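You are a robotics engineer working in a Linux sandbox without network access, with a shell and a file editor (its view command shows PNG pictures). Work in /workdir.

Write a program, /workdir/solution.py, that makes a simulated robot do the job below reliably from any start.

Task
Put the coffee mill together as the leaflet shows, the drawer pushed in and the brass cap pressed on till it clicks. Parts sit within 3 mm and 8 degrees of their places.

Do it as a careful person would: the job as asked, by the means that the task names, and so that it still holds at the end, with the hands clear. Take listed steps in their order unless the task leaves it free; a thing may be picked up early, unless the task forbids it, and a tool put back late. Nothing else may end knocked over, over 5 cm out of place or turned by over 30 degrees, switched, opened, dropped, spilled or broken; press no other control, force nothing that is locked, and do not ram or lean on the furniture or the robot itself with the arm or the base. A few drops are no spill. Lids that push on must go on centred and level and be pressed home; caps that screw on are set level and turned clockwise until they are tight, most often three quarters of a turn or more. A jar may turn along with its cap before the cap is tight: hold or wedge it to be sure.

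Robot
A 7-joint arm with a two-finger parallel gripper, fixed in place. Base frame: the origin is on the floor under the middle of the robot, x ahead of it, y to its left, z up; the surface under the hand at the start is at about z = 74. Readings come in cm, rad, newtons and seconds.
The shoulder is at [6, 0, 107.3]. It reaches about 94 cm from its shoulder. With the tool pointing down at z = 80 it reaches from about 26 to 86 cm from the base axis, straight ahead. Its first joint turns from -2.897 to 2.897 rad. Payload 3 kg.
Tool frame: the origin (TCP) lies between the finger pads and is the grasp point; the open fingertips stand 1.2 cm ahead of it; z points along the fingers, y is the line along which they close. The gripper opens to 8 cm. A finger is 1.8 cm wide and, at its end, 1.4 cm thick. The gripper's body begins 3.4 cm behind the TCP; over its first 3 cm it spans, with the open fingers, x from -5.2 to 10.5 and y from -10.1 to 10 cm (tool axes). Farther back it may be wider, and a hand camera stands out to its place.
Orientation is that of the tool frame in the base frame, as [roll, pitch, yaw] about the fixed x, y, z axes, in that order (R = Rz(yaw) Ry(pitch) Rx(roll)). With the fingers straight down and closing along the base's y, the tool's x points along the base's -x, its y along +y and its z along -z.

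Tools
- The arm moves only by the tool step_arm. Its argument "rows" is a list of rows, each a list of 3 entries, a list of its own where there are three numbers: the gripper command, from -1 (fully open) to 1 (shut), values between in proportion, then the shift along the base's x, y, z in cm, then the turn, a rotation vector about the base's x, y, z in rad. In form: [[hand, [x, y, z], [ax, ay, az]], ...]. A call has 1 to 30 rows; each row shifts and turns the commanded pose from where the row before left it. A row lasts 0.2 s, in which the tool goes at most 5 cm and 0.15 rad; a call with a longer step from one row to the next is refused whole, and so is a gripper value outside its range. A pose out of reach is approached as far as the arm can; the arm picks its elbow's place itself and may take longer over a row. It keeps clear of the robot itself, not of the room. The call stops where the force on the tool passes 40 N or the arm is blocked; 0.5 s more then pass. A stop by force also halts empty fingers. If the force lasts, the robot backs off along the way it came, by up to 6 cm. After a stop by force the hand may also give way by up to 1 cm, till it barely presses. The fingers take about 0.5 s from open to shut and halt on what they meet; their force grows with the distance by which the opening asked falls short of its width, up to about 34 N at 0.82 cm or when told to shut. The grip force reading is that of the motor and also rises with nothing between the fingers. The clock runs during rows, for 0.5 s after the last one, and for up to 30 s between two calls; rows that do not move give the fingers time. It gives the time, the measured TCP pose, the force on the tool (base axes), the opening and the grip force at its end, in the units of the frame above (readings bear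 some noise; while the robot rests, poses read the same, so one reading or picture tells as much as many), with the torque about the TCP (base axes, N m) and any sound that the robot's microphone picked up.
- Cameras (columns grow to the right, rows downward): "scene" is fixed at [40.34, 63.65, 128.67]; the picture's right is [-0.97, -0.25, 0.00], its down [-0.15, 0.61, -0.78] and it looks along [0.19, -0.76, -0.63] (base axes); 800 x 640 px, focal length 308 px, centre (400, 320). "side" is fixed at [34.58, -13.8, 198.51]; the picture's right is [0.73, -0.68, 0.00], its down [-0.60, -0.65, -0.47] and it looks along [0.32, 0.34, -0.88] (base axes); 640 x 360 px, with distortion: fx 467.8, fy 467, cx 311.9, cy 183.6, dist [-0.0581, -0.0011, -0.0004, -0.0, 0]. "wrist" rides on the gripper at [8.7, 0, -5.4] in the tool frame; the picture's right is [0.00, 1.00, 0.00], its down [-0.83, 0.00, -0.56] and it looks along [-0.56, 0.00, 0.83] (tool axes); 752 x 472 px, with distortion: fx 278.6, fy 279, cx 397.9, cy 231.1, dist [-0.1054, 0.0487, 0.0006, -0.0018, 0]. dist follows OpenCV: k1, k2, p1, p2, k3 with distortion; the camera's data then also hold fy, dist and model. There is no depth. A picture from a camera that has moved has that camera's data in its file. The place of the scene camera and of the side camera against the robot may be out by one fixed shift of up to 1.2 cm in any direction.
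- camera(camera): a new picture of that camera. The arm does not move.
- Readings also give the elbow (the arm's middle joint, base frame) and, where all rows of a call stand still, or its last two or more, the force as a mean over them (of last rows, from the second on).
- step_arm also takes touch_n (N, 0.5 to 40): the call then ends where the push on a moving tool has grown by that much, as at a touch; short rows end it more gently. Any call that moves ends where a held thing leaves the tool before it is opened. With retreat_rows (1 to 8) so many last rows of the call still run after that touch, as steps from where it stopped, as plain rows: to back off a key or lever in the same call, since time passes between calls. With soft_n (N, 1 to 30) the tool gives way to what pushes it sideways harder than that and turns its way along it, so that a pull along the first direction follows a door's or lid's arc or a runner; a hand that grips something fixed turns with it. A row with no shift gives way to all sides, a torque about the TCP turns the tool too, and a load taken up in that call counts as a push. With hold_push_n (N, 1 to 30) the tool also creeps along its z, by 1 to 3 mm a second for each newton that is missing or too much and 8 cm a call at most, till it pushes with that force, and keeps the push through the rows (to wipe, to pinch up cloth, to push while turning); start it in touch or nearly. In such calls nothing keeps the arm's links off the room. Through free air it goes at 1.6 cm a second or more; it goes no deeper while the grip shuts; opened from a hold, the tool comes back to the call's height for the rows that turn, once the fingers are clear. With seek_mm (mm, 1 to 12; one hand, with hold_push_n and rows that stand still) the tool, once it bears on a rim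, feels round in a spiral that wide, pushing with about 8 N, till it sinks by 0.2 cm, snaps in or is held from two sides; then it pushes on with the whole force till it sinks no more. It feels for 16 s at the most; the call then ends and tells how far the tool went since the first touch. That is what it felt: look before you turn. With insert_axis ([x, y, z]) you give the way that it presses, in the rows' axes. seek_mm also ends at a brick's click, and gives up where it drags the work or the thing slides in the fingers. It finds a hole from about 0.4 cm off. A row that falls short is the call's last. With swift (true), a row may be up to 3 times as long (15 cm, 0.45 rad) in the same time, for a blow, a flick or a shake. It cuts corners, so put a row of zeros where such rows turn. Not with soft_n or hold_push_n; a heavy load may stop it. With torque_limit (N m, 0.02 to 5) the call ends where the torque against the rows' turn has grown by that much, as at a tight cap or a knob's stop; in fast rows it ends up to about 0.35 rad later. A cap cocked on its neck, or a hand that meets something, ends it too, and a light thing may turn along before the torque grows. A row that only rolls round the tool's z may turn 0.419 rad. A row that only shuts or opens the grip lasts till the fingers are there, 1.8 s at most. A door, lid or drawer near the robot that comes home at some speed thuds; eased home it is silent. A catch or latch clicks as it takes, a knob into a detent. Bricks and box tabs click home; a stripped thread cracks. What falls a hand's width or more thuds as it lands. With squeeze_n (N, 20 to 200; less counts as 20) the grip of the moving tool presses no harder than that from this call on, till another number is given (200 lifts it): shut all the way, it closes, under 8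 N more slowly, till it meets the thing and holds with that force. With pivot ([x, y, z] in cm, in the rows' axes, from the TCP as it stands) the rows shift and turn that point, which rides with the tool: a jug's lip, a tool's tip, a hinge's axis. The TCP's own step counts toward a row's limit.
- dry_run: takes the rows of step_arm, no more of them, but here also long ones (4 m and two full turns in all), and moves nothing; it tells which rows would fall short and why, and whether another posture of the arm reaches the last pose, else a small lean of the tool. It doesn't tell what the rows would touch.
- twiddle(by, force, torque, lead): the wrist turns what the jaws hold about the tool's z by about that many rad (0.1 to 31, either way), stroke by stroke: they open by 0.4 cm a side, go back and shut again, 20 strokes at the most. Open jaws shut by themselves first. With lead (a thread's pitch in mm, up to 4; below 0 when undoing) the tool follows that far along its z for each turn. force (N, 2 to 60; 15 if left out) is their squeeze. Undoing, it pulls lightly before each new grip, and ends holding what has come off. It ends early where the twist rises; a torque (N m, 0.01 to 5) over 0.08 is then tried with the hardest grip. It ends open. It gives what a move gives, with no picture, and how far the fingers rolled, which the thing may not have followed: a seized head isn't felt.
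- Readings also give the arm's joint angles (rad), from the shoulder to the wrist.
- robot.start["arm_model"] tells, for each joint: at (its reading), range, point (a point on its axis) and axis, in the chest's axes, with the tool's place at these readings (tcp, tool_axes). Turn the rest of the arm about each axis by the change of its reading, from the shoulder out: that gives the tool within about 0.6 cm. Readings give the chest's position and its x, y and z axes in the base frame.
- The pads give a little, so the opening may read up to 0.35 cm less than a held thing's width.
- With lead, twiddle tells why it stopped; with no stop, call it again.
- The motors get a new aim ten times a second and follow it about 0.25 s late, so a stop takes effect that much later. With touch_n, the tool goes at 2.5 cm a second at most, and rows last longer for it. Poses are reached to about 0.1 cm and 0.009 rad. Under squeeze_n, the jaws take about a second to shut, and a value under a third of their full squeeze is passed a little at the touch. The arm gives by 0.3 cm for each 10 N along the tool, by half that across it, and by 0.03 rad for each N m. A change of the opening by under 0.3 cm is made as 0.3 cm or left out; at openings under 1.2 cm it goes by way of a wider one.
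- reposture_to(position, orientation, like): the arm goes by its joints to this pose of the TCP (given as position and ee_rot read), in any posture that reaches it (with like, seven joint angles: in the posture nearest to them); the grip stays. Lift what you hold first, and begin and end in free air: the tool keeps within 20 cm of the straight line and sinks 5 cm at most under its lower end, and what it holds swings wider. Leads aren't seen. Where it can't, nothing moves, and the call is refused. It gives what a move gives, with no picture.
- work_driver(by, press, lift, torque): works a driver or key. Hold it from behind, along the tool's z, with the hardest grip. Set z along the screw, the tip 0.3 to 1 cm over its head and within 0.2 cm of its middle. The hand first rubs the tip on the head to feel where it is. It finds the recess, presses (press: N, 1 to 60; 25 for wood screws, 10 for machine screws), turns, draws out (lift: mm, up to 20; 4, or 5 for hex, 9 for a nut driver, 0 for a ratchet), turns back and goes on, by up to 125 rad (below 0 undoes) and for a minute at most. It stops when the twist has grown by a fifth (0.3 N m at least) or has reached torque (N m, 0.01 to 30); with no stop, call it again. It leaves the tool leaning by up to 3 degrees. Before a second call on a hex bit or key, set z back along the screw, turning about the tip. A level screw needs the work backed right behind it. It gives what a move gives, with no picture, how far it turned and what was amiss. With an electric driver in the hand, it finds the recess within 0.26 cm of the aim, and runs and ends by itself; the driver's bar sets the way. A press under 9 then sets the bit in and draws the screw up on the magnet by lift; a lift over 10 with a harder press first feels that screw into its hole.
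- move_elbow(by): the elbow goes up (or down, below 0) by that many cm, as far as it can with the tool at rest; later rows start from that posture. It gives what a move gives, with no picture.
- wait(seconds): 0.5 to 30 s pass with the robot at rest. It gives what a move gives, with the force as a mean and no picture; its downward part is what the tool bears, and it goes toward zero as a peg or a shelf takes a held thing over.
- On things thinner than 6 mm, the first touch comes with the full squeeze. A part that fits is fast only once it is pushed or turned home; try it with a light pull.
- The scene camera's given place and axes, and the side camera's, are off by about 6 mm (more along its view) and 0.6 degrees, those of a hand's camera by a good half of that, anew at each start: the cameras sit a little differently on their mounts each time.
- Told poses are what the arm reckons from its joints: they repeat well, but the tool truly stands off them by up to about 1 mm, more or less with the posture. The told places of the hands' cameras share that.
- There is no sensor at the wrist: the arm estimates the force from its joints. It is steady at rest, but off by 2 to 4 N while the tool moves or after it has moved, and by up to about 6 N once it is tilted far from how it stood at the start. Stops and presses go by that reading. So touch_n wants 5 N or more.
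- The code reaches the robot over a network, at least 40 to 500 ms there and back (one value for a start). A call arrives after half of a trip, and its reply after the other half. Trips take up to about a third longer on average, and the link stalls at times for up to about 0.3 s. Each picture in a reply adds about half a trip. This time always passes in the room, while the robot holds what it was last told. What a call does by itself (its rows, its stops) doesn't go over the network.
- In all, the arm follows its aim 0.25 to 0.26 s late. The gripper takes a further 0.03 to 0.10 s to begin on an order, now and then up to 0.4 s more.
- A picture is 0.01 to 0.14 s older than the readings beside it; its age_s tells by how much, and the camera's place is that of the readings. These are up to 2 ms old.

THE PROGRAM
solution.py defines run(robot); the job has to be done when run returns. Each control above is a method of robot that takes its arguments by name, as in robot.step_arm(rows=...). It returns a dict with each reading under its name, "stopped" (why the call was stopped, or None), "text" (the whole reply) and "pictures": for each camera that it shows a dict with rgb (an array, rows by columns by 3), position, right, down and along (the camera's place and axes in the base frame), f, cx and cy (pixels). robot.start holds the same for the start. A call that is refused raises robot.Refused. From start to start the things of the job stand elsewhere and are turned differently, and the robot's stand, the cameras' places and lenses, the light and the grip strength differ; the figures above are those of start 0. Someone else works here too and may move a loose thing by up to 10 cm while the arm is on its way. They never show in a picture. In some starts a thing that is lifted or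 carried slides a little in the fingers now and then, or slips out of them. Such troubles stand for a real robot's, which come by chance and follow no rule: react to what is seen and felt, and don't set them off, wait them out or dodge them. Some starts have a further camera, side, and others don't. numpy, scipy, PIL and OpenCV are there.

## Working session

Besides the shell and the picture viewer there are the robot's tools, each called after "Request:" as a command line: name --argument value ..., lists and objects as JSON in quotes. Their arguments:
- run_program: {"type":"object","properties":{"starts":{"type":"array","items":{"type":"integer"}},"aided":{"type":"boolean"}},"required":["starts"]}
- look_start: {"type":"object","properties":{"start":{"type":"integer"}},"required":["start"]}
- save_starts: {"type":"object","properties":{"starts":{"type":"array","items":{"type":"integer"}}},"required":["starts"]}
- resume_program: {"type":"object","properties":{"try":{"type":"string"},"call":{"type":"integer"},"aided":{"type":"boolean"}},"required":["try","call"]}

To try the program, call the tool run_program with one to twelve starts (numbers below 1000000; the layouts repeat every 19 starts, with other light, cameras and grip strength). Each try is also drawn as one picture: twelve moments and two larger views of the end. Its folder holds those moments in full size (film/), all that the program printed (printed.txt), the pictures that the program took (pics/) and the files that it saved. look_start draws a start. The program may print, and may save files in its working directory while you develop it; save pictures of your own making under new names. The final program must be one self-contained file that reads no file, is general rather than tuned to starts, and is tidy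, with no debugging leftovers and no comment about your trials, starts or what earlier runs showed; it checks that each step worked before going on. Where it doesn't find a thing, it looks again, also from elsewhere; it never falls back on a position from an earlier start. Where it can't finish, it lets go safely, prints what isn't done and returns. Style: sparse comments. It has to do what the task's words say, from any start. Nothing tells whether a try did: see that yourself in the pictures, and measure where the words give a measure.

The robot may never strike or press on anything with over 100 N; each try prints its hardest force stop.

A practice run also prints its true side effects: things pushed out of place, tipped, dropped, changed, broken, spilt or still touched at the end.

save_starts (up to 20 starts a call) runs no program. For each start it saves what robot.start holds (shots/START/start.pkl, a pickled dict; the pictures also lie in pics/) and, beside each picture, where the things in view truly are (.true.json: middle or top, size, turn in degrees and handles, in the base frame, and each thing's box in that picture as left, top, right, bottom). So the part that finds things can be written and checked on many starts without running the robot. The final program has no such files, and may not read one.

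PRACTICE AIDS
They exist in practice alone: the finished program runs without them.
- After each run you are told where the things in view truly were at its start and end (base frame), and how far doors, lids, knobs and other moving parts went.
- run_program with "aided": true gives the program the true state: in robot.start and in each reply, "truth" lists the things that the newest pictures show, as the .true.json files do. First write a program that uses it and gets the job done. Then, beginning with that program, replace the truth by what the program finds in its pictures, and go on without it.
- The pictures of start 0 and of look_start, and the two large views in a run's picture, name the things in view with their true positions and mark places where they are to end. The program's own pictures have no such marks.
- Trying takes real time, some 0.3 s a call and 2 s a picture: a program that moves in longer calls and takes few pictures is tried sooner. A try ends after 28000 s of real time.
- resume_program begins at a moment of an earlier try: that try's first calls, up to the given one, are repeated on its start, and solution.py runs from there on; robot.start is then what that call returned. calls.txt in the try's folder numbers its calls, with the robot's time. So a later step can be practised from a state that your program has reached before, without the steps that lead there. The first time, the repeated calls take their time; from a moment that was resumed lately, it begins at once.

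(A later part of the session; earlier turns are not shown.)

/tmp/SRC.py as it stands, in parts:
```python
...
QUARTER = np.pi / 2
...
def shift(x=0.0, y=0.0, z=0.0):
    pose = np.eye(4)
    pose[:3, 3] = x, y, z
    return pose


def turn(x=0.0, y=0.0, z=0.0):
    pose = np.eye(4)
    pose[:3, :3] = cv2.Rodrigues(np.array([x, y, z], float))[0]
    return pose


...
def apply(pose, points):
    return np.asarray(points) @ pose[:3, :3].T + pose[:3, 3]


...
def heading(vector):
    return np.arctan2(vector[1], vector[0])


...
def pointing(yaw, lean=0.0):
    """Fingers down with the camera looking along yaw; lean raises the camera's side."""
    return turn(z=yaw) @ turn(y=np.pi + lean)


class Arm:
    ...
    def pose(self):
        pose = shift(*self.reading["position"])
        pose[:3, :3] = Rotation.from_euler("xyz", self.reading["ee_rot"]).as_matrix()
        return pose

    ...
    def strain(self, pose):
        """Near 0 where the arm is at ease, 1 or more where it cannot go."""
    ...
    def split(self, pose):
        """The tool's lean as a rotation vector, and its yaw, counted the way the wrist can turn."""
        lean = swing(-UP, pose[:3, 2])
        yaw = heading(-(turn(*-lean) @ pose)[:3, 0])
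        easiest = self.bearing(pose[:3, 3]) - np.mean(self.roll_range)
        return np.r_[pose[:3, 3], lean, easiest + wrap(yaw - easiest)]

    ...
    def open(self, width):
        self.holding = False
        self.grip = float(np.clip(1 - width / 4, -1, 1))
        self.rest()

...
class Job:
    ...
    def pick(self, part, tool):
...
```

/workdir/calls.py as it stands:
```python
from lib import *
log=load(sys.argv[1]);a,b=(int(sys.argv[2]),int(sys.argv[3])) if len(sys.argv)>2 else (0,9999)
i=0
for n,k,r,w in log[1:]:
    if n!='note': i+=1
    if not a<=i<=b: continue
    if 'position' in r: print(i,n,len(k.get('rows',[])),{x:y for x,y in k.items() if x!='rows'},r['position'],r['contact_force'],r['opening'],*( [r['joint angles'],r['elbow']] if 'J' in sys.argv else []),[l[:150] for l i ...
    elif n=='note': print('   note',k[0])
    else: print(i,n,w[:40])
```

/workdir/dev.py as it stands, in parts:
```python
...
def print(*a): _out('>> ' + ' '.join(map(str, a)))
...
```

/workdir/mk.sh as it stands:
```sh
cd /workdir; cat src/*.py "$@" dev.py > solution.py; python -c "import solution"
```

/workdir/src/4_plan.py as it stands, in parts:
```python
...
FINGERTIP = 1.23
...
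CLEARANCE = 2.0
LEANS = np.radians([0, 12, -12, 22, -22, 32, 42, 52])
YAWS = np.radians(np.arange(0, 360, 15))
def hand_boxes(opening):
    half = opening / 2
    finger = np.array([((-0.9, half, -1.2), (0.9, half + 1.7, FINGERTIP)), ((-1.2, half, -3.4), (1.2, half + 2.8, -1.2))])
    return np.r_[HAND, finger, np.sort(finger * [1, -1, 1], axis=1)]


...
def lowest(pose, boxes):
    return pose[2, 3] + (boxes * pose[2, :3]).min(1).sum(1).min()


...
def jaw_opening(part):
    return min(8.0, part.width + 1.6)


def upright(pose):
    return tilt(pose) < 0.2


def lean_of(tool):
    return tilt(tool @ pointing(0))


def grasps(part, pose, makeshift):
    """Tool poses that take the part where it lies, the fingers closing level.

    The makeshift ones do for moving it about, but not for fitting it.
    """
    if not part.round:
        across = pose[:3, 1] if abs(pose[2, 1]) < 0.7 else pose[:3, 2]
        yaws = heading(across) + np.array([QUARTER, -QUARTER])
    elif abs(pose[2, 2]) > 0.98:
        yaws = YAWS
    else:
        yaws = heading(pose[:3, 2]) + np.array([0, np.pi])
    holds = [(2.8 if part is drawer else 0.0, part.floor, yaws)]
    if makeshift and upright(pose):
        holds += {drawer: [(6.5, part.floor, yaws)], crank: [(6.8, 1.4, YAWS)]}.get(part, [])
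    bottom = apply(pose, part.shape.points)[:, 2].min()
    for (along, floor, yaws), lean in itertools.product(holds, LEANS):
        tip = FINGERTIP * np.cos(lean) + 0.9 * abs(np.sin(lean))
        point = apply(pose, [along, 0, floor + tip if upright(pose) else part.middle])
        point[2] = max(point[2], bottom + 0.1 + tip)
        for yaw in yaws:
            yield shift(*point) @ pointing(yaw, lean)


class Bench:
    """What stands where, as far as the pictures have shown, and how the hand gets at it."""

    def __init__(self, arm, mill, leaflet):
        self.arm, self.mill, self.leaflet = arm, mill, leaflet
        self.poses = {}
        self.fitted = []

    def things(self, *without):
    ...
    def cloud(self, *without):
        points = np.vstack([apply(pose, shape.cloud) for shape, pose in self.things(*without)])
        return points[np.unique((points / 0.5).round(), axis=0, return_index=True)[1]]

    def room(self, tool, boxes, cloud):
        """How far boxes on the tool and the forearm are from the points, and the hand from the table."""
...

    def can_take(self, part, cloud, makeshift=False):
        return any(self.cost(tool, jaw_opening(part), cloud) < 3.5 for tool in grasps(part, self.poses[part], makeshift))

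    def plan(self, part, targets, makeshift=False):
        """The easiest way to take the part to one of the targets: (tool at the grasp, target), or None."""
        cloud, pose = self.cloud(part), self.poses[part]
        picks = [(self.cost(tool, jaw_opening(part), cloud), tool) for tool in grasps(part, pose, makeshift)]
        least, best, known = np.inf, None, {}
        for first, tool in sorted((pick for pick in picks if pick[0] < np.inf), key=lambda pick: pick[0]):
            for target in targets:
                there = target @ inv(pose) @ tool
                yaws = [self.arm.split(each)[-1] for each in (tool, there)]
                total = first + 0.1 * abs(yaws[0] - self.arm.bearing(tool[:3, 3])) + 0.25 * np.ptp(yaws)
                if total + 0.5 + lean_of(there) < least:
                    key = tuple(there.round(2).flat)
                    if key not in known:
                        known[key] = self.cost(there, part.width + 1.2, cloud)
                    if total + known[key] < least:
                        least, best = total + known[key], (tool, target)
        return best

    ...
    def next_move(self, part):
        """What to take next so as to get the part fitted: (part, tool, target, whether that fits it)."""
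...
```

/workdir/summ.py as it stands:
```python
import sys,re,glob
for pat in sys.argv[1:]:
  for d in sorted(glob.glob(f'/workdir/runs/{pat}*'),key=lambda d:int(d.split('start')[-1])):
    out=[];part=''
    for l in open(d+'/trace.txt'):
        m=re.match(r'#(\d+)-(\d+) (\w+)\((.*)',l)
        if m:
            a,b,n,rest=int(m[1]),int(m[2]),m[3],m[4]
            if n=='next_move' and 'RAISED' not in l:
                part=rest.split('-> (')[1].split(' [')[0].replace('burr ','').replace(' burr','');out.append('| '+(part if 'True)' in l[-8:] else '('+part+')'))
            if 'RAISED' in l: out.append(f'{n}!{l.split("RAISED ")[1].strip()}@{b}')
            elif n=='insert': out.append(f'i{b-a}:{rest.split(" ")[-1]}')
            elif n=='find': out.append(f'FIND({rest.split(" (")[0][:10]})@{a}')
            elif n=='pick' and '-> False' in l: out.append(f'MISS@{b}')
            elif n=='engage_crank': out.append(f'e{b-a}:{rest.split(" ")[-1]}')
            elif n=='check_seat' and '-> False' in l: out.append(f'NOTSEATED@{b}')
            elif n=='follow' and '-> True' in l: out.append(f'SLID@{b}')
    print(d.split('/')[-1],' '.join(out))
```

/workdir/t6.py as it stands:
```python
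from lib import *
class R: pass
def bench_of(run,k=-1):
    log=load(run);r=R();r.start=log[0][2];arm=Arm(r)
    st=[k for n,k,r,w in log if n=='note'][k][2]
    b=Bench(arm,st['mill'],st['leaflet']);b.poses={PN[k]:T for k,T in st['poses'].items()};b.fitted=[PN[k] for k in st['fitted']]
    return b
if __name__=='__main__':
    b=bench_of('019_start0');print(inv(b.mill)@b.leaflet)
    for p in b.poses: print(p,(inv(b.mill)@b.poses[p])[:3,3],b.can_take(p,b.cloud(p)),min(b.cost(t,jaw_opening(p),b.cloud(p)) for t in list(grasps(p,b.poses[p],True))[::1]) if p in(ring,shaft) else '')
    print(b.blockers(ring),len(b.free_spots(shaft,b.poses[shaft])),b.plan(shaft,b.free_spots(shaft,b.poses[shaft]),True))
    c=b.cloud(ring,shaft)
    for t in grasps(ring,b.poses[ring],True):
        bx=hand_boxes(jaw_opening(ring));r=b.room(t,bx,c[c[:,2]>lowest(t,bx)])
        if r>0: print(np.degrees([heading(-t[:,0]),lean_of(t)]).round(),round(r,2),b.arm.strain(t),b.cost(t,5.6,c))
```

View /workdir/runs/019_start9/film.png

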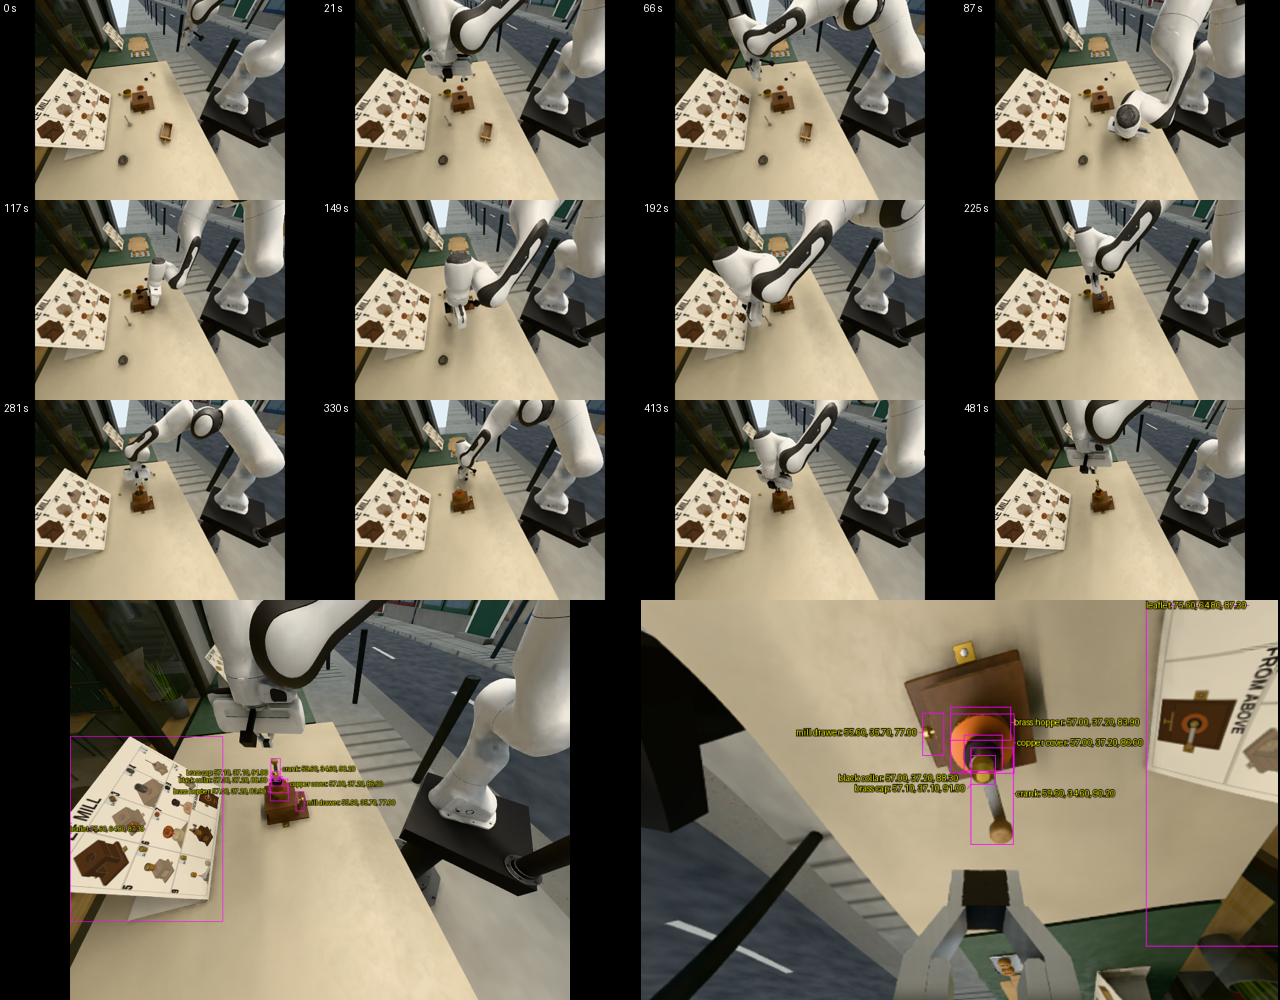

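```bash
cd /workdir && python - <<'E'
s=open('src/4_plan.py').read()
a=s.index('def grasps(');b=s.index('class Bench')
s=s[:a]+'''def grasps(part, pose, makeshift):
    """Ways to take the part where it lies, the fingers closing level: (tool, risk).

    The makeshift ones do for moving it about, but not for fitting it.
    """
    if not part.round:
        across = pose[:3, 1] if abs(pose[2, 1]) < 0.7 else pose[:3, 2]
        yaws = heading(across) + np.array([QUARTER, -QUARTER])
    elif abs(pose[2, 2]) > 0.98:
        yaws = YAWS
    else:
        yaws = heading(pose[:3, 2]) + np.array([0, np.pi])
    holds = [(2.8 if part is drawer else 0.0, part.floor, yaws)]
    if makeshift and upright(pose):
        holds += {drawer: [(6.5, part.floor, yaws)], crank: [(6.8, 1.4, YAWS)]}.get(part, [])
    bottom = apply(pose, part.shape.points)[:, 2].min()
    for aside, (along, floor, yaws), lean in itertools.product((0, 0.45, -0.45) if makeshift else [0], holds, LEANS):
        tip = FINGERTIP * np.cos(lean) + 0.9 * abs(np.sin(lean))
        shallow = max(0, abs(aside) - 1.2 * abs(lean))
        point = apply(pose, [along, 0, floor + tip + shallow if upright(pose) else part.middle])
        point[2] = max(point[2], bottom + 0.1 + tip)
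        for yaw in yaws:
            yield shift(*point) @ turn(z=yaw) @ shift(aside) @ pointing(0, lean), 2 * abs(aside)


'''+s[b:]
s=s.replace("LEANS = np.radians([0, 12, -12, 22, -22, 32, 42, 52])","LEANS = np.radians([0, 8, -8, 16, -16, 23, -23, 32, 42, 52])")
s=s.replace('''    def can_take(self, part, cloud, makeshift=False):
        return any(self.cost(tool, jaw_opening(part), cloud) < 3.5 for tool in grasps(part, self.poses[part], makeshift))
''','''    def picks(self, part, cloud, makeshift):
        for tool, risk in grasps(part, self.poses[part], makeshift):
            cost = risk + self.cost(tool, jaw_opening(part), cloud)
            if cost < np.inf:
                yield cost, tool

    def can_take(self, part, cloud, makeshift=False):
        return any(makeshift or cost < 3.5 for cost, _ in self.picks(part, cloud, makeshift))
''')
s=s.replace('''        picks = [(self.cost(tool, jaw_opening(part), cloud), tool) for tool in grasps(part, pose, makeshift)]
''','')
s=s.replace("sorted((pick for pick in picks if pick[0] < np.inf), key=lambda pick: pick[0])","sorted(self.picks(part, cloud, makeshift), key=lambda pick: pick[0])")
open('src/4_plan.py','w').write(s)
E
cat > t7.py <<'E'
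from t6 import *
import time
b=bench_of('019_start0')
for c in (b.cloud(ring),b.cloud(ring,shaft)):
  t0=time.time()
  for co,t in b.picks(ring,c,True):
    bx=hand_boxes(jaw_opening(ring));r=b.room(t,bx,c[c[:,2]>lowest(t,bx)])
    print(np.degrees([heading(-t[:,0]),lean_of(t)]).round(),(inv(b.poses[ring])@t)[:3,3],round(r,2),round(b.arm.strain(t),2),round(co,2))
  print(time.time()-t0)
print(b.next_move(ring))
E
python t7.py
```

```text
1.8236725330352783
[30. 16.] [-0.    0.    3.08] 0.53 0.79 4.99
[45. 16.] [-0.    0.    3.08] 0.52 0.77 4.92
[60. 16.] [-0.    0.    3.08] 0.52 0.68 4.52
[75. 23.] [-0.     0.     3.134] 0.54 0.93 5.79
[30. 16.] [0.422 0.157 3.195] 0.64 0.88 5.83
[45. 16.] [0.367 0.261 3.195] 0.64 0.86 5.72
[60. 16.] [0.287 0.347 3.195] 0.64 0.76 5.24
[75. 16.] [0.187 0.409 3.195] 0.53 0.58 5.06
[30. 16.] [-0.422 -0.157  3.195] 0.64 0.7 4.98
[45. 16.] [-0.367 -0.261  3.195] 0.64 0.68 4.9
[60. 16.] [-0.287 -0.347  3.195] 0.64 0.59 4.58
1.8817782402038574
(Part(name='burr shaft', shape=<lib.Shape object at 0x7fd606d916e0>, seat=array([[1. , 0. , 0. , 0. ],
       [0. , 1. , 0. , 0. ],
       [0. , 0. , 1. , 6.1],
       [0. , 0. , 0. , 1. ]]), entry=2.6, width=0.8, floor=7.0, middle=7.0, round=True), array([[-0.707, -0.707,  0.   , 62.825],
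       [-0.707,  0.707,  0.   , 45.711],
       [-0.   ,  0.   , -1.   , 82.23 ],
       [ 0.   ,  0.   ,  0.   ,  1.   ]]), array([[ 0.966, -0.258,  0.   , 47.745],
       [ 0.258,  0.966,  0.   , 46.306],
       [ 0.   ,  0.   ,  1.   , 74.024],
       [ 0.   ,  0.   ,  0.   ,  1.   ]]), False)
```

```bash
cd /workdir && sh mk.sh
```

```text
(no output)
```

Request:
run_program --starts '[0,1,2,3,4,7,8,10,11,14,15,17]' --aided true

```text
start 0: the program ran to its end; ended at 355 s after 179 calls; force stops 0; side effects: none; picture: runs/020_start0/film.png
truly, at the start (base frame, cm): mill drawer middle [40.7, 29.1, 76.0], turned 161.0 degrees; ring burr middle [66.8, 40.8, 75.3], turned 75.0 degrees; burr shaft middle [62.8, 45.7, 79.5], turned -38.0 degrees; brass hopper middle [85.6, 27.4, 76.3], turned -67.0 degrees; copper cover middle [61.4, 13.3, 75.0], turned 5.0 degrees; black collar middle [75.8, 19.5, 74.6], turned 61.0 degrees; crank middle [85.8, 1.8, 75.5], turned -67.0 degrees; brass cap middle [52.2, 19.8, 74.9], turned -28.0 degrees
truly, at the end (base frame, cm): mill drawer middle [40.7, 29.1, 76.0], turned 161.0 degrees; ring burr middle [66.8, 40.8, 75.3], turned 75.0 degrees; burr shaft middle [47.8, 46.3, 79.5], turned -52.0 degrees; brass hopper middle [85.6, 27.4, 76.3], turned -67.0 degrees; copper cover middle [61.4, 13.3, 75.0], turned 5.0 degrees; black collar middle [75.8, 19.5, 74.6], turned 61.0 degrees; crank middle [85.8, 1.8, 75.5], turned -67.0 degrees; brass cap middle [49.9, 14.5, 74.9], turned -41.0 degrees; leaflet middle [75.8, 57.5, 87.3], turned -34.0 degrees
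    raise Failed(f"the {part} did not go in")
<run_path>.Failed: the drawer did not go in
 | cpu 101

start 1: the program ran to its end; ended at 512 s after 276 calls; force stops 1, the hardest at 40 N; side effects: none; picture: runs/020_start1/film.png
truly, at the start (base frame, cm): mill drawer middle [39.1, 64.2, 76.0], turned -125.0 degrees; ring burr middle [30.5, 60.3, 75.3], turned 2.0 degrees; burr shaft middle [33.7, 54.9, 79.5], turned -62.0 degrees; brass hopper middle [34.5, 33.0, 76.3], turned 174.0 degrees; copper cover middle [51.7, 24.7, 75.0], turned -66.0 degrees; black collar middle [58.9, 51.3, 74.6], turned 50.0 degrees; crank middle [69.6, 23.1, 75.5], turned 175.0 degrees; brass cap middle [59.2, 44.0, 74.9], turned -69.0 degrees
truly, at the end (base frame, cm): mill drawer middle [44.9, 46.4, 77.0], turned -45.0 degrees; ring burr middle [46.3, 47.8, 81.4], turned -5.0 degrees; burr shaft middle [46.3, 47.8, 85.6], turned -105.0 degrees; brass hopper middle [46.3, 47.7, 83.9], turned 146.0 degrees; copper cover middle [46.4, 47.8, 86.6], turned -64.0 degrees; black collar middle [46.4, 47.8, 88.3], turned 48.0 degrees; crank middle [48.9, 45.2, 90.2], turned -45.0 degrees; brass cap middle [46.4, 47.7, 91.0], turned -66.0 degrees; leaflet middle [66.1, 74.9, 87.3], turned -51.0 degrees
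drawer | ring burr | burr shaft | hopper | cover | collar | crank | cap | cpu 75

start 2: the program ran to its end; ended at 637 s after 358 calls; force stops 1, the hardest at 40 N; side effects: none; picture: runs/020_start2/film.png
truly, at the start (base frame, cm): mill drawer middle [64.5, 21.8, 76.0], turned 126.0 degrees; ring burr middle [57.5, -25.4, 75.3], turned -179.0 degrees; burr shaft middle [68.4, 7.5, 79.5], turned -124.0 degrees; brass hopper middle [56.9, 6.6, 76.3], turned 95.0 degrees; copper cover middle [50.1, -35.2, 75.0], turned -75.0 degrees; black collar middle [74.6, -17.9, 74.6], turned -47.0 degrees; crank middle [64.9, -28.7, 75.5], turned 108.0 degrees; brass cap middle [46.6, -8.1, 74.9], turned -79.0 degrees
truly, at the end (base frame, cm): mill drawer middle [59.5, -9.0, 77.0], turned -90.0 degrees; ring burr middle [61.5, -9.0, 81.4], turned 179.0 degrees; burr shaft middle [61.4, -9.2, 85.6], turned -149.0 degrees; brass hopper middle [61.4, -9.1, 83.9], turned 90.0 degrees; copper cover middle [61.5, -9.2, 86.6], turned -90.0 degrees; black collar middle [61.5, -9.2, 88.3], turned -56.0 degrees; crank middle [61.5, -12.9, 90.2], turned -89.0 degrees; brass cap middle [69.0, -11.1, 74.9], turned 68.0 degrees; leaflet middle [94.3, -18.0, 87.3], turned -91.0 degrees
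drawer | ring burr | burr shaft | hopper | cover | collar | crank | cap slipped out of the fingers. | cap slipped out of the fingers. | d(f"the hand cannot get at the {part}")
<run_path>.Failed: the hand cannot get at the cap
 | cpu 79

start 3: the program ran to its end; ended at 306 s after 138 calls; force stops 0; side effects: none; picture: runs/020_start3/film.png
truly, at the start (base frame, cm): mill drawer middle [54.9, 4.9, 76.0], turned -6.0 degrees; ring burr middle [45.4, -27.2, 75.3], turned 9.0 degrees; burr shaft middle [57.4, -11.0, 79.5], turned -65.0 degrees; brass hopper middle [38.5, -39.2, 76.3], turned 179.0 degrees; copper cover middle [71.7, -28.6, 75.0], turned -59.0 degrees; black collar middle [65.7, -39.6, 74.6], turned 2.0 degrees; crank middle [54.8, -58.5, 75.5], turned 47.0 degrees; brass cap middle [45.0, -40.0, 74.9], turned 100.0 degrees
truly, at the end (base frame, cm): mill drawer middle [59.5, -24.0, 77.0], turned -90.0 degrees; ring burr middle [61.5, -24.0, 81.4], turned 6.0 degrees; burr shaft middle [51.3, -38.3, 74.8], turned -38.0 degrees; brass hopper middle [38.5, -39.2, 76.3], turned 179.0 degrees; copper cover middle [71.7, -28.6, 75.0], turned -59.0 degrees; black collar middle [65.7, -39.6, 74.6], turned 2.0 degrees; crank middle [54.8, -58.5, 75.5], turned 47.0 degrees; brass cap middle [45.0, -40.0, 74.9], turned 100.0 degrees; leaflet middle [88.0, -21.7, 87.3], turned -90.0 degrees
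drawer | ring burr | raise Failed(f"the {part} was not found")
<run_path>.Failed: the burr shaft was not found
 | cpu 74

start 4: the program ran to its end; ended at 725 s after 198 calls; force stops 0; side effects: none; picture: runs/020_start4/film.png
truly, at the start (base frame, cm): mill drawer middle [53.5, 1.3, 76.0], turned -173.0 degrees; ring burr middle [68.6, -6.9, 75.3], turned -126.0 degrees; burr shaft middle [78.3, -4.3, 79.5], turned -103.0 degrees; brass hopper middle [77.4, -52.9, 76.3], turned 104.0 degrees; copper cover middle [52.7, -22.3, 75.0], turned 150.0 degrees; black collar middle [81.7, -13.7, 74.6], turned 10.0 degrees; crank middle [81.2, -21.5, 75.5], turned -79.0 degrees; brass cap middle [64.6, -28.5, 74.9], turned -38.0 degrees
truly, at the end (base frame, cm): mill drawer middle [69.5, -18.9, 77.0], turned -90.0 degrees; ring burr middle [68.6, -6.9, 75.3], turned -126.0 degrees; burr shaft middle [78.3, -4.3, 79.5], turned -103.0 degrees; brass hopper middle [71.5, -46.0, 76.3], turned 75.0 degrees; copper cover middle [50.5, -28.0, 75.0], turned 149.0 degrees; black collar middle [81.7, -13.7, 74.6], turned 10.0 degrees; crank middle [81.2, -21.5, 75.5], turned -79.0 degrees; brass cap middle [64.6, -28.5, 74.9], turned -38.0 degrees; leaflet middle [95.2, -13.3, 87.3], turned -91.0 degrees
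drawer |  raise Failed(f"the {part} did not go in")
<run_path>.Failed: the ring burr did not go in
 | cpu 397

start 7: the program ran to its end; ended at 564 s after 344 calls; force stops 0; side effects: none; picture: runs/020_start7/film.png
truly, at the start (base frame, cm): mill drawer middle [74.4, 7.0, 76.0], turned 72.0 degrees; ring burr middle [79.0, -11.3, 75.3], turned -123.0 degrees; burr shaft middle [53.6, -1.5, 79.5], turned -107.0 degrees; brass hopper middle [55.8, -37.5, 76.3], turned 16.0 degrees; copper cover middle [39.4, -14.4, 75.0], turned -169.0 degrees; black collar middle [53.3, -51.8, 74.6], turned 171.0 degrees; crank middle [51.8, -26.7, 75.5], turned -155.0 degrees; brass cap middle [65.5, -39.2, 74.9], turned 117.0 degrees
truly, at the end (base frame, cm): mill drawer middle [59.5, -14.0, 77.0], turned -90.0 degrees; ring burr middle [61.4, -14.0, 81.4], turned -127.0 degrees; burr shaft middle [61.4, -14.0, 85.6], turned -104.0 degrees; brass hopper middle [61.4, -14.1, 83.9], turned 15.0 degrees; copper cover middle [61.5, -14.0, 86.6], turned -170.0 degrees; black collar middle [61.5, -14.0, 88.3], turned 169.0 degrees; crank middle [51.8, -26.7, 75.5], turned -155.0 degrees; brass cap middle [65.5, -39.2, 74.9], turned 117.0 degrees; leaflet middle [94.8, -16.6, 87.3], turned -87.0 degrees
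drawer | ring burr | burr shaft | hopper | cover | collar | 
    raise Failed(f"the {part} did not go in")
<run_path>.Failed: the crank did not go in
 | cpu 82

start 8: the program ran to its end; ended at 444 s after 225 calls; force stops 0; side effects: none; picture: runs/020_start8/film.png
truly, at the start (base frame, cm): mill drawer middle [25.7, 63.8, 76.0], turned 133.0 degrees; ring burr middle [24.4, 74.7, 75.3], turned 20.0 degrees; burr shaft middle [44.5, 59.4, 79.5], turned -79.0 degrees; brass hopper middle [59.2, 38.4, 76.3], turned 48.0 degrees; copper cover middle [28.3, 36.2, 75.0], turned 146.0 degrees; black collar middle [60.4, 47.5, 74.6], turned -85.0 degrees; crank middle [75.6, 36.4, 75.5], turned -60.0 degrees; brass cap middle [55.8, 56.3, 74.9], turned -50.0 degrees
truly, at the end (base frame, cm): mill drawer middle [44.9, 46.3, 77.0], turned -45.0 degrees; ring burr middle [46.2, 47.8, 81.4], turned 21.0 degrees; burr shaft middle [46.3, 47.8, 85.6], turned -105.0 degrees; brass hopper middle [46.3, 47.8, 83.9], turned 51.0 degrees; copper cover middle [46.3, 47.8, 86.6], turned 129.0 degrees; black collar middle [46.3, 47.8, 88.3], turned -80.0 degrees; crank middle [48.8, 45.2, 90.2], turned -45.0 degrees; brass cap middle [55.8, 56.3, 74.9], turned -50.0 degrees; leaflet middle [63.8, 68.0, 87.3], turned -42.0 degrees
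drawer | ring burr | burr shaft | hopper | cover | collar | crank | d(f"the hand cannot get at the {part}")
<run_path>.Failed: the hand cannot get at the cap
 | cpu 121

start 10: the program ran to its end; ended at 1262 s after 949 calls; force stops 1, the hardest at 40 N; side effects: none; picture: runs/020_start10/film.png
truly, at the start (base frame, cm): mill drawer middle [56.1, 21.0, 76.0], turned -116.0 degrees; ring burr middle [70.0, 3.5, 75.3], turned -57.0 degrees; burr shaft middle [54.1, 9.3, 79.5], turned -118.0 degrees; brass hopper middle [60.0, -27.9, 76.3], turned 154.0 degrees; copper cover middle [49.9, -38.3, 75.0], turned 22.0 degrees; black collar middle [70.7, -22.6, 74.6], turned 123.0 degrees; crank middle [45.2, -6.2, 75.5], turned 146.0 degrees; brass cap middle [72.1, -15.9, 74.9], turned -136.0 degrees
truly, at the end (base frame, cm): mill drawer middle [59.5, -9.1, 77.0], turned -90.0 degrees; ring burr middle [61.6, -9.1, 81.4], turned -59.0 degrees; burr shaft middle [61.7, -9.3, 85.7], turned -154.0 degrees; brass hopper middle [61.6, -9.2, 83.9], turned 151.0 degrees; copper cover middle [61.7, -9.3, 86.6], turned 31.0 degrees; black collar middle [61.8, -9.4, 88.3], turned 121.0 degrees; crank middle [61.6, -13.1, 90.1], turned -94.0 degrees; brass cap middle [60.3, 3.8, 74.9], turned -38.0 degrees; leaflet middle [91.7, -21.1, 87.3], turned -98.0 degrees
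drawer | ring burr | burr shaft | hopper | cover | collar | crank | cap | cpu 141

start 11: the program ran to its end; ended at 440 s after 257 calls; force stops 0; side effects: none; picture: runs/020_start11/film.png
truly, at the start (base frame, cm): mill drawer middle [37.3, 47.0, 76.0], turned 155.0 degrees; ring burr middle [50.1, 14.6, 75.3], turned 1.0 degrees; burr shaft middle [60.4, 42.2, 79.5], turned -81.0 degrees; brass hopper middle [58.6, 16.5, 76.3], turned -127.0 degrees; copper cover middle [70.6, 14.8, 75.0], turned -61.0 degrees; black collar middle [44.9, 18.6, 74.6], turned 179.0 degrees; crank middle [71.1, 24.7, 75.5], turned 128.0 degrees; brass cap middle [67.4, 2.1, 74.9], turned -180.0 degrees
truly, at the end (base frame, cm): mill drawer middle [54.5, 31.0, 77.0], turned -90.0 degrees; ring burr middle [56.6, 31.1, 81.4], turned 2.0 degrees; burr shaft middle [56.5, 31.1, 85.6], turned -89.0 degrees; brass hopper middle [56.5, 31.0, 83.9], turned -113.0 degrees; copper cover middle [56.6, 31.1, 86.6], turned -62.0 degrees; black collar middle [56.6, 31.1, 88.3], turned 177.0 degrees; crank middle [56.6, 27.5, 90.2], turned -89.0 degrees; brass cap middle [56.5, 31.0, 91.0], turned 180.0 degrees; leaflet middle [88.7, 32.5, 87.3], turned -91.0 degrees
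drawer | ring burr | burr shaft | hopper | cover | collar | crank | cap | cpu 62

start 14: the program ran to its end; ended at 915 s after 460 calls; force stops 3, the hardest at 40 N; side effects: none; picture: runs/020_start14/film.png
truly, at the start (base frame, cm): mill drawer middle [35.6, 34.0, 76.0], turned -26.0 degrees; ring burr middle [51.3, 22.9, 75.3], turned -58.0 degrees; burr shaft middle [54.8, 29.0, 79.5], turned -63.0 degrees; brass hopper middle [66.4, 22.2, 76.3], turned -99.0 degrees; copper cover middle [40.7, 18.1, 75.0], turned -109.0 degrees; black collar middle [53.9, -13.8, 74.6], turned 154.0 degrees; crank middle [68.0, 11.6, 75.5], turned 66.0 degrees; brass cap middle [48.0, -0.4, 74.9], turned -55.0 degrees
truly, at the end (base frame, cm): mill drawer middle [54.5, 11.0, 77.0], turned -90.0 degrees; ring burr middle [56.5, 11.0, 81.4], turned -77.0 degrees; burr shaft middle [56.6, 11.0, 85.6], turned -64.0 degrees; brass hopper middle [56.5, 11.0, 83.9], turned -99.0 degrees; copper cover middle [56.5, 10.9, 86.6], turned -66.0 degrees; black collar middle [56.6, 11.0, 88.3], turned 155.0 degrees; crank middle [38.6, -4.3, 75.5], turned -91.0 degrees; brass cap middle [48.0, -0.4, 74.9], turned -55.0 degrees
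drawer | ring burr | burr shaft | hopper | cover | collar | 
    raise Failed(f"the {part} did not go in")
<run_path>.Failed: the crank did not go in
 | cpu 109

start 15: the program ran to its end; ended at 445 s after 269 calls; force stops 0; side effects: none; picture: runs/020_start15/film.png
truly, at the start (base frame, cm): mill drawer middle [52.8, 53.3, 76.0], turned 102.0 degrees; ring burr middle [72.9, 42.3, 75.3], turned 80.0 degrees; burr shaft middle [42.2, 42.2, 79.5], turned -57.0 degrees; brass hopper middle [83.6, 8.4, 76.3], turned -57.0 degrees; copper cover middle [53.3, 15.9, 75.0], turned 53.0 degrees; black collar middle [83.3, 22.1, 74.6], turned 23.0 degrees; crank middle [69.2, 30.0, 75.5], turned -60.0 degrees; brass cap middle [74.5, 21.2, 74.9], turned 8.0 degrees
truly, at the end (base frame, cm): mill drawer middle [55.5, 35.7, 77.0], turned -45.0 degrees; ring burr middle [56.9, 37.1, 81.4], turned 82.0 degrees; burr shaft middle [56.9, 37.1, 85.6], turned -45.0 degrees; brass hopper middle [56.9, 37.1, 83.9], turned -57.0 degrees; copper cover middle [56.9, 37.1, 86.6], turned 52.0 degrees; black collar middle [56.9, 37.1, 88.3], turned 19.0 degrees; crank middle [59.4, 34.6, 90.2], turned -45.0 degrees; brass cap middle [56.9, 37.1, 91.0], turned 8.0 degrees; leaflet middle [84.8, 54.3, 87.3], turned -52.0 degrees
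drawer | ring burr | burr shaft | hopper | cover | collar | crank | cap | cpu 62

start 17: the program ran to its end; ended at 451 s after 236 calls; force stops 0; side effects: none; picture: runs/020_start17/film.png
truly, at the start (base frame, cm): mill drawer middle [45.4, 19.8, 76.0], turned -156.0 degrees; ring burr middle [44.0, -4.4, 75.3], turned 66.0 degrees; burr shaft middle [65.4, 7.7, 79.5], turned -89.0 degrees; brass hopper middle [71.4, -29.9, 76.3], turned -42.0 degrees; copper cover middle [50.7, 3.0, 75.0], turned 93.0 degrees; black collar middle [38.5, -16.1, 74.6], turned -141.0 degrees; crank middle [58.1, -22.5, 75.5], turned 134.0 degrees; brass cap middle [77.1, -12.6, 74.9], turned -128.0 degrees
truly, at the end (base frame, cm): mill drawer middle [59.5, -9.0, 77.0], turned -90.0 degrees; ring burr middle [61.5, -9.0, 81.4], turned 67.0 degrees; burr shaft middle [61.5, -9.0, 85.6], turned -89.0 degrees; brass hopper middle [61.5, -9.0, 83.9], turned -24.0 degrees; copper cover middle [61.5, -8.9, 86.6], turned 81.0 degrees; black collar middle [61.5, -8.9, 88.3], turned -140.0 degrees; crank middle [61.5, -12.6, 90.2], turned -89.0 degrees; brass cap middle [77.1, -12.6, 74.9], turned -128.0 degrees; leaflet middle [93.2, -0.5, 87.3], turned -97.0 degrees
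drawer | ring burr | burr shaft | hopper | cover | collar | crank slipped out of the fingers. | crank | d(f"the hand cannot get at the {part}")
<run_path>.Failed: the hand cannot get at the cap
 | cpu 98
```

```bash
cd /workdir; python summ.py 020 | cut -c1-900
```

```text
020_start0 | (shaft) | (ring) FIND(ring burr)@46 MISS@53 | (cap) | (ring) FIND(ring burr)@78 MISS@85 | (ring) FIND(ring burr)@94 MISS@101 | (ring) FIND(ring burr)@110 MISS@117 | (ring) FIND(ring burr)@126 MISS@133 | (ring) FIND(ring burr)@141 MISS@148 | (ring) FIND(ring burr)@156 MISS@163 | (ring) FIND(ring burr)@172 MISS@179
020_start1 | (hopper) | (drawer) | drawer i4:-0.14 | ring i5:-0.01 | shaft i5:-0.04 | hopper i5:-0.03 | cover i6:-0.06 | collar i6:-0.03 | crank i5:1.04 e6:-0.02 | cap i5:0.04
020_start2 | (cap) | drawer i6:-0.32 | ring i5:0.04 | shaft i5:0.13 | hopper i5:-0.02 | cover i6:-0.08 | collar i6:0.02 | crank i5:1.11 e5:0.08 | cap FIND(cap)@238 | cap SLID@259 i20:0.25 FIND(cap)@293 NOTSEATED@299 | cap SLID@314 i5:0.17 FIND(cap)@333 NOTSEATED@339 | cap FIND(cap)@351 next_move!Failed('the hand cannot get at the cap')@358
020_start3 | (ring) | drawer i4:-0.35 | ring i5:-0.00 | shaft i5:0.06 find!Failed('the burr shaft was not found')@138 check_seat!Failed('the burr shaft was not found')@138
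020_start4 | (cover) | (hopper) | drawer i6:-0.39 | ring FIND(cap)@91 MISS@98 | ring FIND(cap)@102 MISS@109 | ring FIND(cap)@113 MISS@120 | ring FIND(cap)@124 MISS@131 | ring FIND(cap)@135 MISS@142 | ring FIND(cap)@146 MISS@153 | ring FIND(cap)@157 MISS@164 | ring FIND(cap)@168 MISS@175 | ring FIND(cap)@179 MISS@186 | ring FIND(cap)@191 MISS@198
020_start7 | (cover) | drawer i6:-0.33 | ring i3:0.03 | shaft i5:0.06 | hopper i4:0.02 | cover i6:-0.08 | collar i4:0.02 | crank FIND(crank)@200 MISS@207 | crank FIND(crank)@215 MISS@222 | crank FIND(crank)@230 MISS@237 | crank FIND(crank)@245 MISS@253 | crank FIND(crank)@261 MISS@268 | crank FIND(crank)@276 MISS@283 | crank FIND(crank)@291 MISS@298 | crank FIND(crank)@306 MISS@313 | crank FIND(crank)@321 MISS@328 | crank FIND(crank)@336 MISS@344
020_start8 | (cover) | drawer i6:-0.05 | ring i5:-0.00 | shaft i5:0.02 | hopper i5:0.04 | cover i6:-0.06 | collar i6:0.04 | crank SLID@211 i5:1.16 e4:0.10 next_move!Failed('the hand cannot get at the cap')@225
020_start10 | (crank) SLID@34 | drawer i6:-0.32 | ring i5:-0.04 | shaft i5:0.04 | hopper SLID@130 i5:0.03 | cover i6:-0.06 | collar i6:-0.03 | crank SLID@206 i5:1.01 e4:-0.05 | cap i65:0.94 | cap i65:0.98 | cap i64:0.96 | cap i62:0.98 | cap i61:1.02 | cap i63:0.99 | cap i65:0.99 | cap i58:0.97 | cap i27:-0.02
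020_start11 | (crank) | drawer i6:-0.31 | ring i5:-0.02 | shaft i5:0.09 | hopper i5:-0.01 | cover i6:-0.03 | collar i6:0.04 | crank SLID@210 i5:1.07 e4:0.03 | cap i5:0.07
020_start14 | (cover) | (hopper) | (crank) | drawer i6:-0.26 | ring FIND(ring burr)@112 MISS@120 | ring FIND(ring burr)@128 MISS@136 | ring FIND(ring burr)@144 MISS@152 | ring FIND(ring burr)@160 MISS@168 | ring FIND(ring burr)@176 MISS@184 | ring i5:0.01 | shaft i5:0.05 | hopper i5:-0.02 | cover i6:-0.09 | collar i6:-0.03 | crank FIND(crank)@316 MISS@322 | crank FIND(crank)@331 MISS@337 | crank FIND(crank)@346 MISS@353 | crank FIND(crank)@362 MISS@368 | crank FIND(crank)@377 MISS@384 | crank FIND(crank)@393 MISS@399 | crank FIND(crank)@408 MISS@414 | crank FIND(crank)@423 MISS@430 | crank FIND(crank)@439 MISS@445 | crank FIND(crank)@454 MISS@460
020_start15 | (drawer) | drawer i6:-0.20 | ring i5:-0.06 | shaft i5:0.07 | hopper i5:-0.03 | cover i6:-0.08 | collar i6:-0.02 | (crank) | crank SLID@226 i5:0.88 e5:0.01 | cap i5:0.09
020_start17 | (ring) | drawer SLID@56 i6:-0.24 | ring i4:-0.01 | shaft SLID@103 i5:-0.04 | hopper i5:-0.09 | cover i6:-0.03 | collar i6:-0.00 | crank FIND(crank)@203 | crank SLID@228 i4:0.07 e3:0.05 next_move!Failed('the hand cannot get at the cap')@236
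```

```bash
cd /workdir && cat > tr.sh <<'E'
# tr.sh RUN a b
awk -v a=$2 -v b=$3 '{ if (match($0,/^#[0-9]+-[0-9]+/)) { split(substr($0,2,RLENGTH-1),x,"-"); n=x[2] } if (n>=a && n<=b) print substr($0,1,170) }' /workdir/runs/$1/trace.txt
E
echo S0; sh tr.sh 020_start0 36 54; python calls.py 020_start0 38 46 | cut -c1-260; echo S7; sh tr.sh 020_start7 190 207; python calls.py 020_start7 194 200 | cut -c1-260;  echo S14; sh tr.sh 020_start14 100 120; python calls.py 020_start14 105 112 | cut -c1-260; sh tr.sh 020_start14 305 322; python calls.py 020_start14 309 316 | cut -c1-260
```

```text
S0
#33-38 put_down(burr shaft [47.73 46.31 74.00|0.0 0.0 -15.0]) -> None
#38-38 next_move(drawer) -> (ring burr [66.78 40.82 77.08|-180.0 -16.0 -120.0] [35.00 46.32 74.00|0.0 0.0 -15.0] False)
#41-41 locate(ring burr (V)) -> (0.63 [66.79 40.84 74.00|0.0 0.0 4.8])
#41-41 locate(ring burr (V)) -> (0.63 [66.79 40.84 74.00|0.0 0.0 4.8])
#44-44 locate(ring burr (V V) 0.10) -> (0.00 [66.77 40.84 74.05|0.0 0.0 4.8])
#53-53 search(ring burr (V V V)) -> (66.77 40.82 74.00)
#46-53 find(ring burr (66.77 40.84 74.05)) -> None
#38-53 pick(ring burr [66.78 40.82 77.08|-180.0 -16.0 -120.0]) -> False held [-0.10 -0.00 8.23|-179.8 0.2 -133.9]
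#53-53 next_move(drawer) -> (cap [52.20 19.83 75.48|-180.0 0.0 -165.0] [49.83 14.49 74.00|0.0 0.0 -15.0] False)
38 step_arm 2 {} [47.69, 46.28, 82.34] [-1.3, 0.4, 0.3] 1.97 ['mean force: [-0.97, 0.44, 0.34]'] rest<open<release<put_down<g<handle<asse
   note put_down
39 step_arm 13 {} [66.67, 40.75, 85.02] [-0.5, 0.2, 1.5] 1.97 [] move<travel<go<pick<g<handle<assemble
40 step_arm 2 {} [66.76, 40.79, 85.05] [-0.5, -0.1, 0.5] 5.59 ['mean force: [-0.55, -0.01, 0.64]'] rest<open<pick<g<handle<assemble
41 camera picture<look<pick<g<handle<assemble
   note locate
   note locate
42 step_arm 4 {} [66.77, 40.83, 80.12] [-0.3, 0.0, 1.5] 5.59 [] move<pick<g<handle<assemble
43 step_arm 8 {'touch_n': 8} [66.8, 40.84, 77.03] [-0.8, 0.4, 1.9] 5.59 [] move<pick<g<handle<assemble
44 camera picture<look<pick<g<handle<assemble
   note locate
45 step_arm 2 {} [66.79, 40.83, 77.02] [-0.9, 0.4, 2.1] 5.59 ['mean force: [-0.85, 0.45, 2.04]'] rest<open<pick<g<handle<assemble
46 step_arm 6 {} [66.76, 40.8, 85.02] [-0.2, 0.4, -0.5] 5.59 [] move<pick<g<handle<assemble
S7
#191-191 locate_mill((V V)) -> None mill [61.51 -13.99 74.01|0.0 0.0 -0.1]
   ~seated collar (0.02 0.01 -0.01) (-0.10 0.30 -0.00) 0.66 0.06
#187-191 check_seat(collar) -> True
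>> The collar is in place.
#191-191 next_move(crank) -> (crank [54.96 -25.17 75.57|180.0 16.0 -154.4] [61.51 -13.99 88.91|0.0 0.0 -90.1] True)
#195-195 locate(crank (V)) -> (0.47 [54.96 -25.13 74.00|0.0 0.0 -154.6])
#195-195 locate(cap (V)) -> (0.45 [65.44 -39.16 74.00|0.0 0.0 1.1])
#195-195 locate(crank (V)) -> (0.47 [54.96 -25.13 74.00|0.0 0.0 -154.6])
#198-198 locate(crank (V V) 0.10) -> (0.02 [54.95 -25.13 74.03|0.0 0.0 -154.5])
#207-207 search(crank (V V V)) -> (55.00 -25.15 74.00)
#200-207 find(crank (54.95 -25.13 74.03)) -> None
#191-207 pick(crank [54.96 -25.17 75.57|180.0 16.0 -154.4]) -> False held [0.00 0.01 1.46|-179.9 0.2 137.0]
#207-207 next_move(crank) -> (crank [55.00 -25.15 75.57|-180.0 16.0 -154.9] [61.51 -13.99 88.91|0.0 0.0 -90.1] True)
194 step_arm 2 {} [54.93, -25.19, 83.58] [0.4, -2.2, 1.7] 3.64 ['mean force: [0.34, -2.23, 1.7]'] rest<open<pick<g<handle<assemble
195 camera picture<look<pick<g<handle<assemble
   note locate
   note locate
   note locate
196 step_arm 4 {} [54.97, -25.19, 78.55] [0.6, -1.0, 0.5] 3.64 [] move<pick<g<handle<assemble
197 step_arm 8 {'touch_n': 8} [55.0, -25.1, 75.59] [-0.6, 0.2, 0.6] 3.64 [] move<pick<g<handle<assemble
198 camera picture<look<pick<g<handle<assemble
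   note locate
199 step_arm 2 {} [55.0, -25.1, 75.61] [-0.6, 0.2, 0.6] 3.64 ['mean force: [-0.62, 0.2, 0.6]'] rest<open<pick<g<handle<assemble
200 step_arm 6 {} [55.0, -25.09, 83.59] [0.5, -1.4, 0.8] 3.64 [] move<pick<g<handle<assemble
S14
#102-102 locate_mill((V V)) -> None mill [56.47 11.01 74.01|0.0 0.0 0.0]
   ~seated drawer (-0.11 0.02 0.04) (-0.00 0.10 0.20) 0.84 0.00
#98-102 check_seat(drawer) -> True
>> The drawer is in place.
#102-102 next_move(ring burr) -> (ring burr [51.33 22.91 77.17|180.0 -32.0 -15.0] [56.47 11.01 80.11|0.0 0.0 -15.0] True)
#107-107 locate(ring burr (V)) -> (0.35 [51.33 22.91 74.00|0.0 0.0 -3.5])
#107-107 locate(cap (V)) -> (0.49 [48.01 -0.50 74.00|0.0 0.0 -3.8])
#107-107 locate(burr shaft (V)) -> (0.44 [54.82 28.91 74.00|0.0 0.0 1.2])
#107-107 locate(hopper (V)) -> (0.58 [56.49 43.90 74.00|0.0 0.0 0.0])
#107-107 locate(ring burr (V)) -> (0.35 [51.33 22.91 74.00|0.0 0.0 -3.5])
#110-110 locate(ring burr (V V) 0.10) -> (0.04 [51.34 22.90 74.02|0.0 0.0 -3.5])
#120-120 search(ring burr (V V V)) -> (51.32 22.92 74.00)
#112-120 find(ring burr (51.34 22.90 74.02)) -> None
#102-120 pick(ring burr [51.33 22.91 77.17|180.0 -32.0 -15.0]) -> False held [3.31 -0.01 3.37|179.8 -7.9 -179.9]
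#120-120 next_move(ring burr) -> (ring burr [51.32 22.92 77.17|180.0 -32.0 -15.0] [56.47 11.01 80.11|0.0 0.0 -15.0] True)
105 step_arm 9 {} [51.33, 22.99, 85.11] [-2.4, 2.2, -1.3] 0.36 [] move<travel<go<pick<g<handle<assemble
106 step_arm 2 {} [51.33, 22.96, 85.11] [-2.3, 2.2, -1.3] 5.66 ['mean force: [-2.32, 2.19, -1.35]'] rest<open<pick<g<handle<assemble
107 camera picture<look<pick<g<handle<assemble
   note locate
   note locate
   note locate
   note locate
   note locate
108 step_arm 4 {} [51.26, 22.91, 80.13] [-1.6, 1.2, 0.1] 5.66 [] move<pick<g<handle<assemble
109 step_arm 8 {'touch_n': 8} [51.4, 22.92, 77.21] [-2.2, 0.0, -1.2] 5.66 [] move<pick<g<handle<assemble
110 camera picture<look<pick<g<handle<assemble
   note locate
111 step_arm 2 {} [51.38, 22.89, 77.21] [-1.9, 0.1, -1.2] 5.66 ['mean force: [-1.94, 0.04, -1.27]'] rest<open<pick<g<handle<assemble
112 step_arm 6 {} [51.37, 22.84, 85.19] [-0.9, 0.8, -2.5] 5.66 [] move<pick<g<handle<assemble
#308-308 locate_mill((V V)) -> None mill [56.50 11.01 74.01|0.0 0.0 0.1]
   ~seated collar (0.04 0.02 -0.00) (-0.10 0.20 -0.00) 0.75 0.09
#304-308 check_seat(collar) -> True
>> The collar is in place.
#308-308 next_move(crank) -> (crank [38.50 -0.56 75.65|180.0 -32.0 90.0] [56.50 11.01 88.91|0.0 0.0 -89.9] True)
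#312-312 locate(cap (V)) -> (0.64 [48.05 -0.43 74.00|0.0 0.0 -3.8])
#312-312 locate(crank (V)) -> (0.42 [38.59 -0.52 74.00|0.0 0.0 -89.6])
#312-312 locate(crank (V)) -> (0.42 [38.59 -0.52 74.00|0.0 0.0 -89.6])
#322-322 search(crank (V V V)) -> (38.59 -0.53 74.00)
#316-322 find(crank (38.59 -0.52 74.00)) -> None
#308-322 pick(crank [38.50 -0.56 75.65|180.0 -32.0 90.0]) -> False held [-0.03 0.00 1.36|-180.0 0.0 166.6]
#322-322 next_move(crank) -> (crank [38.59 -0.53 75.65|180.0 -32.0 90.3] [56.50 11.01 88.91|0.0 0.0 -89.9] True)
309 step_arm 8 {} [46.87, 4.78, 89.07] [-2.2, 2.4, 1.8] 4.25 [] move<travel<go<pick<g<handle<assemble
310 step_arm 8 {} [38.49, -0.62, 83.5] [-3.1, 2.2, 0.8] 4.25 [] move<travel<go<pick<g<handle<assemble
311 step_arm 2 {} [38.48, -0.61, 83.52] [-3.0, 2.2, 0.7] 3.55 ['mean force: [-2.96, 2.26, 0.74]'] rest<open<pick<g<handle<assemble
312 camera picture<look<pick<g<handle<assemble
   note locate
   note locate
   note locate
313 step_arm 4 {} [38.61, -0.51, 78.65] [-2.6, 1.9, -0.4] 3.55 [] move<pick<g<handle<assemble
314 step_arm 8 {'touch_n': 8} [38.6, -0.51, 75.93] [-1.3, 1.8, 1.3] 3.55 ["stopped in row 8: the force on the tool changed by as much as was asked; the commanded pose now lies on the row's line, as far along as the tool got"] move<pick<g<handle<assemble
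315 step_arm 2 {} [38.6, -0.52, 75.94] [-1.9, 2.1, 0.7] 3.55 ['mean force: [-1.91, 2.14, 1.64]'] rest<open<pick<g<handle<assemble
316 step_arm 6 {} [38.56, -0.53, 83.94] [-2.0, 1.7, 0.0] 3.55 [] move<pick<g<handle<assemble
```

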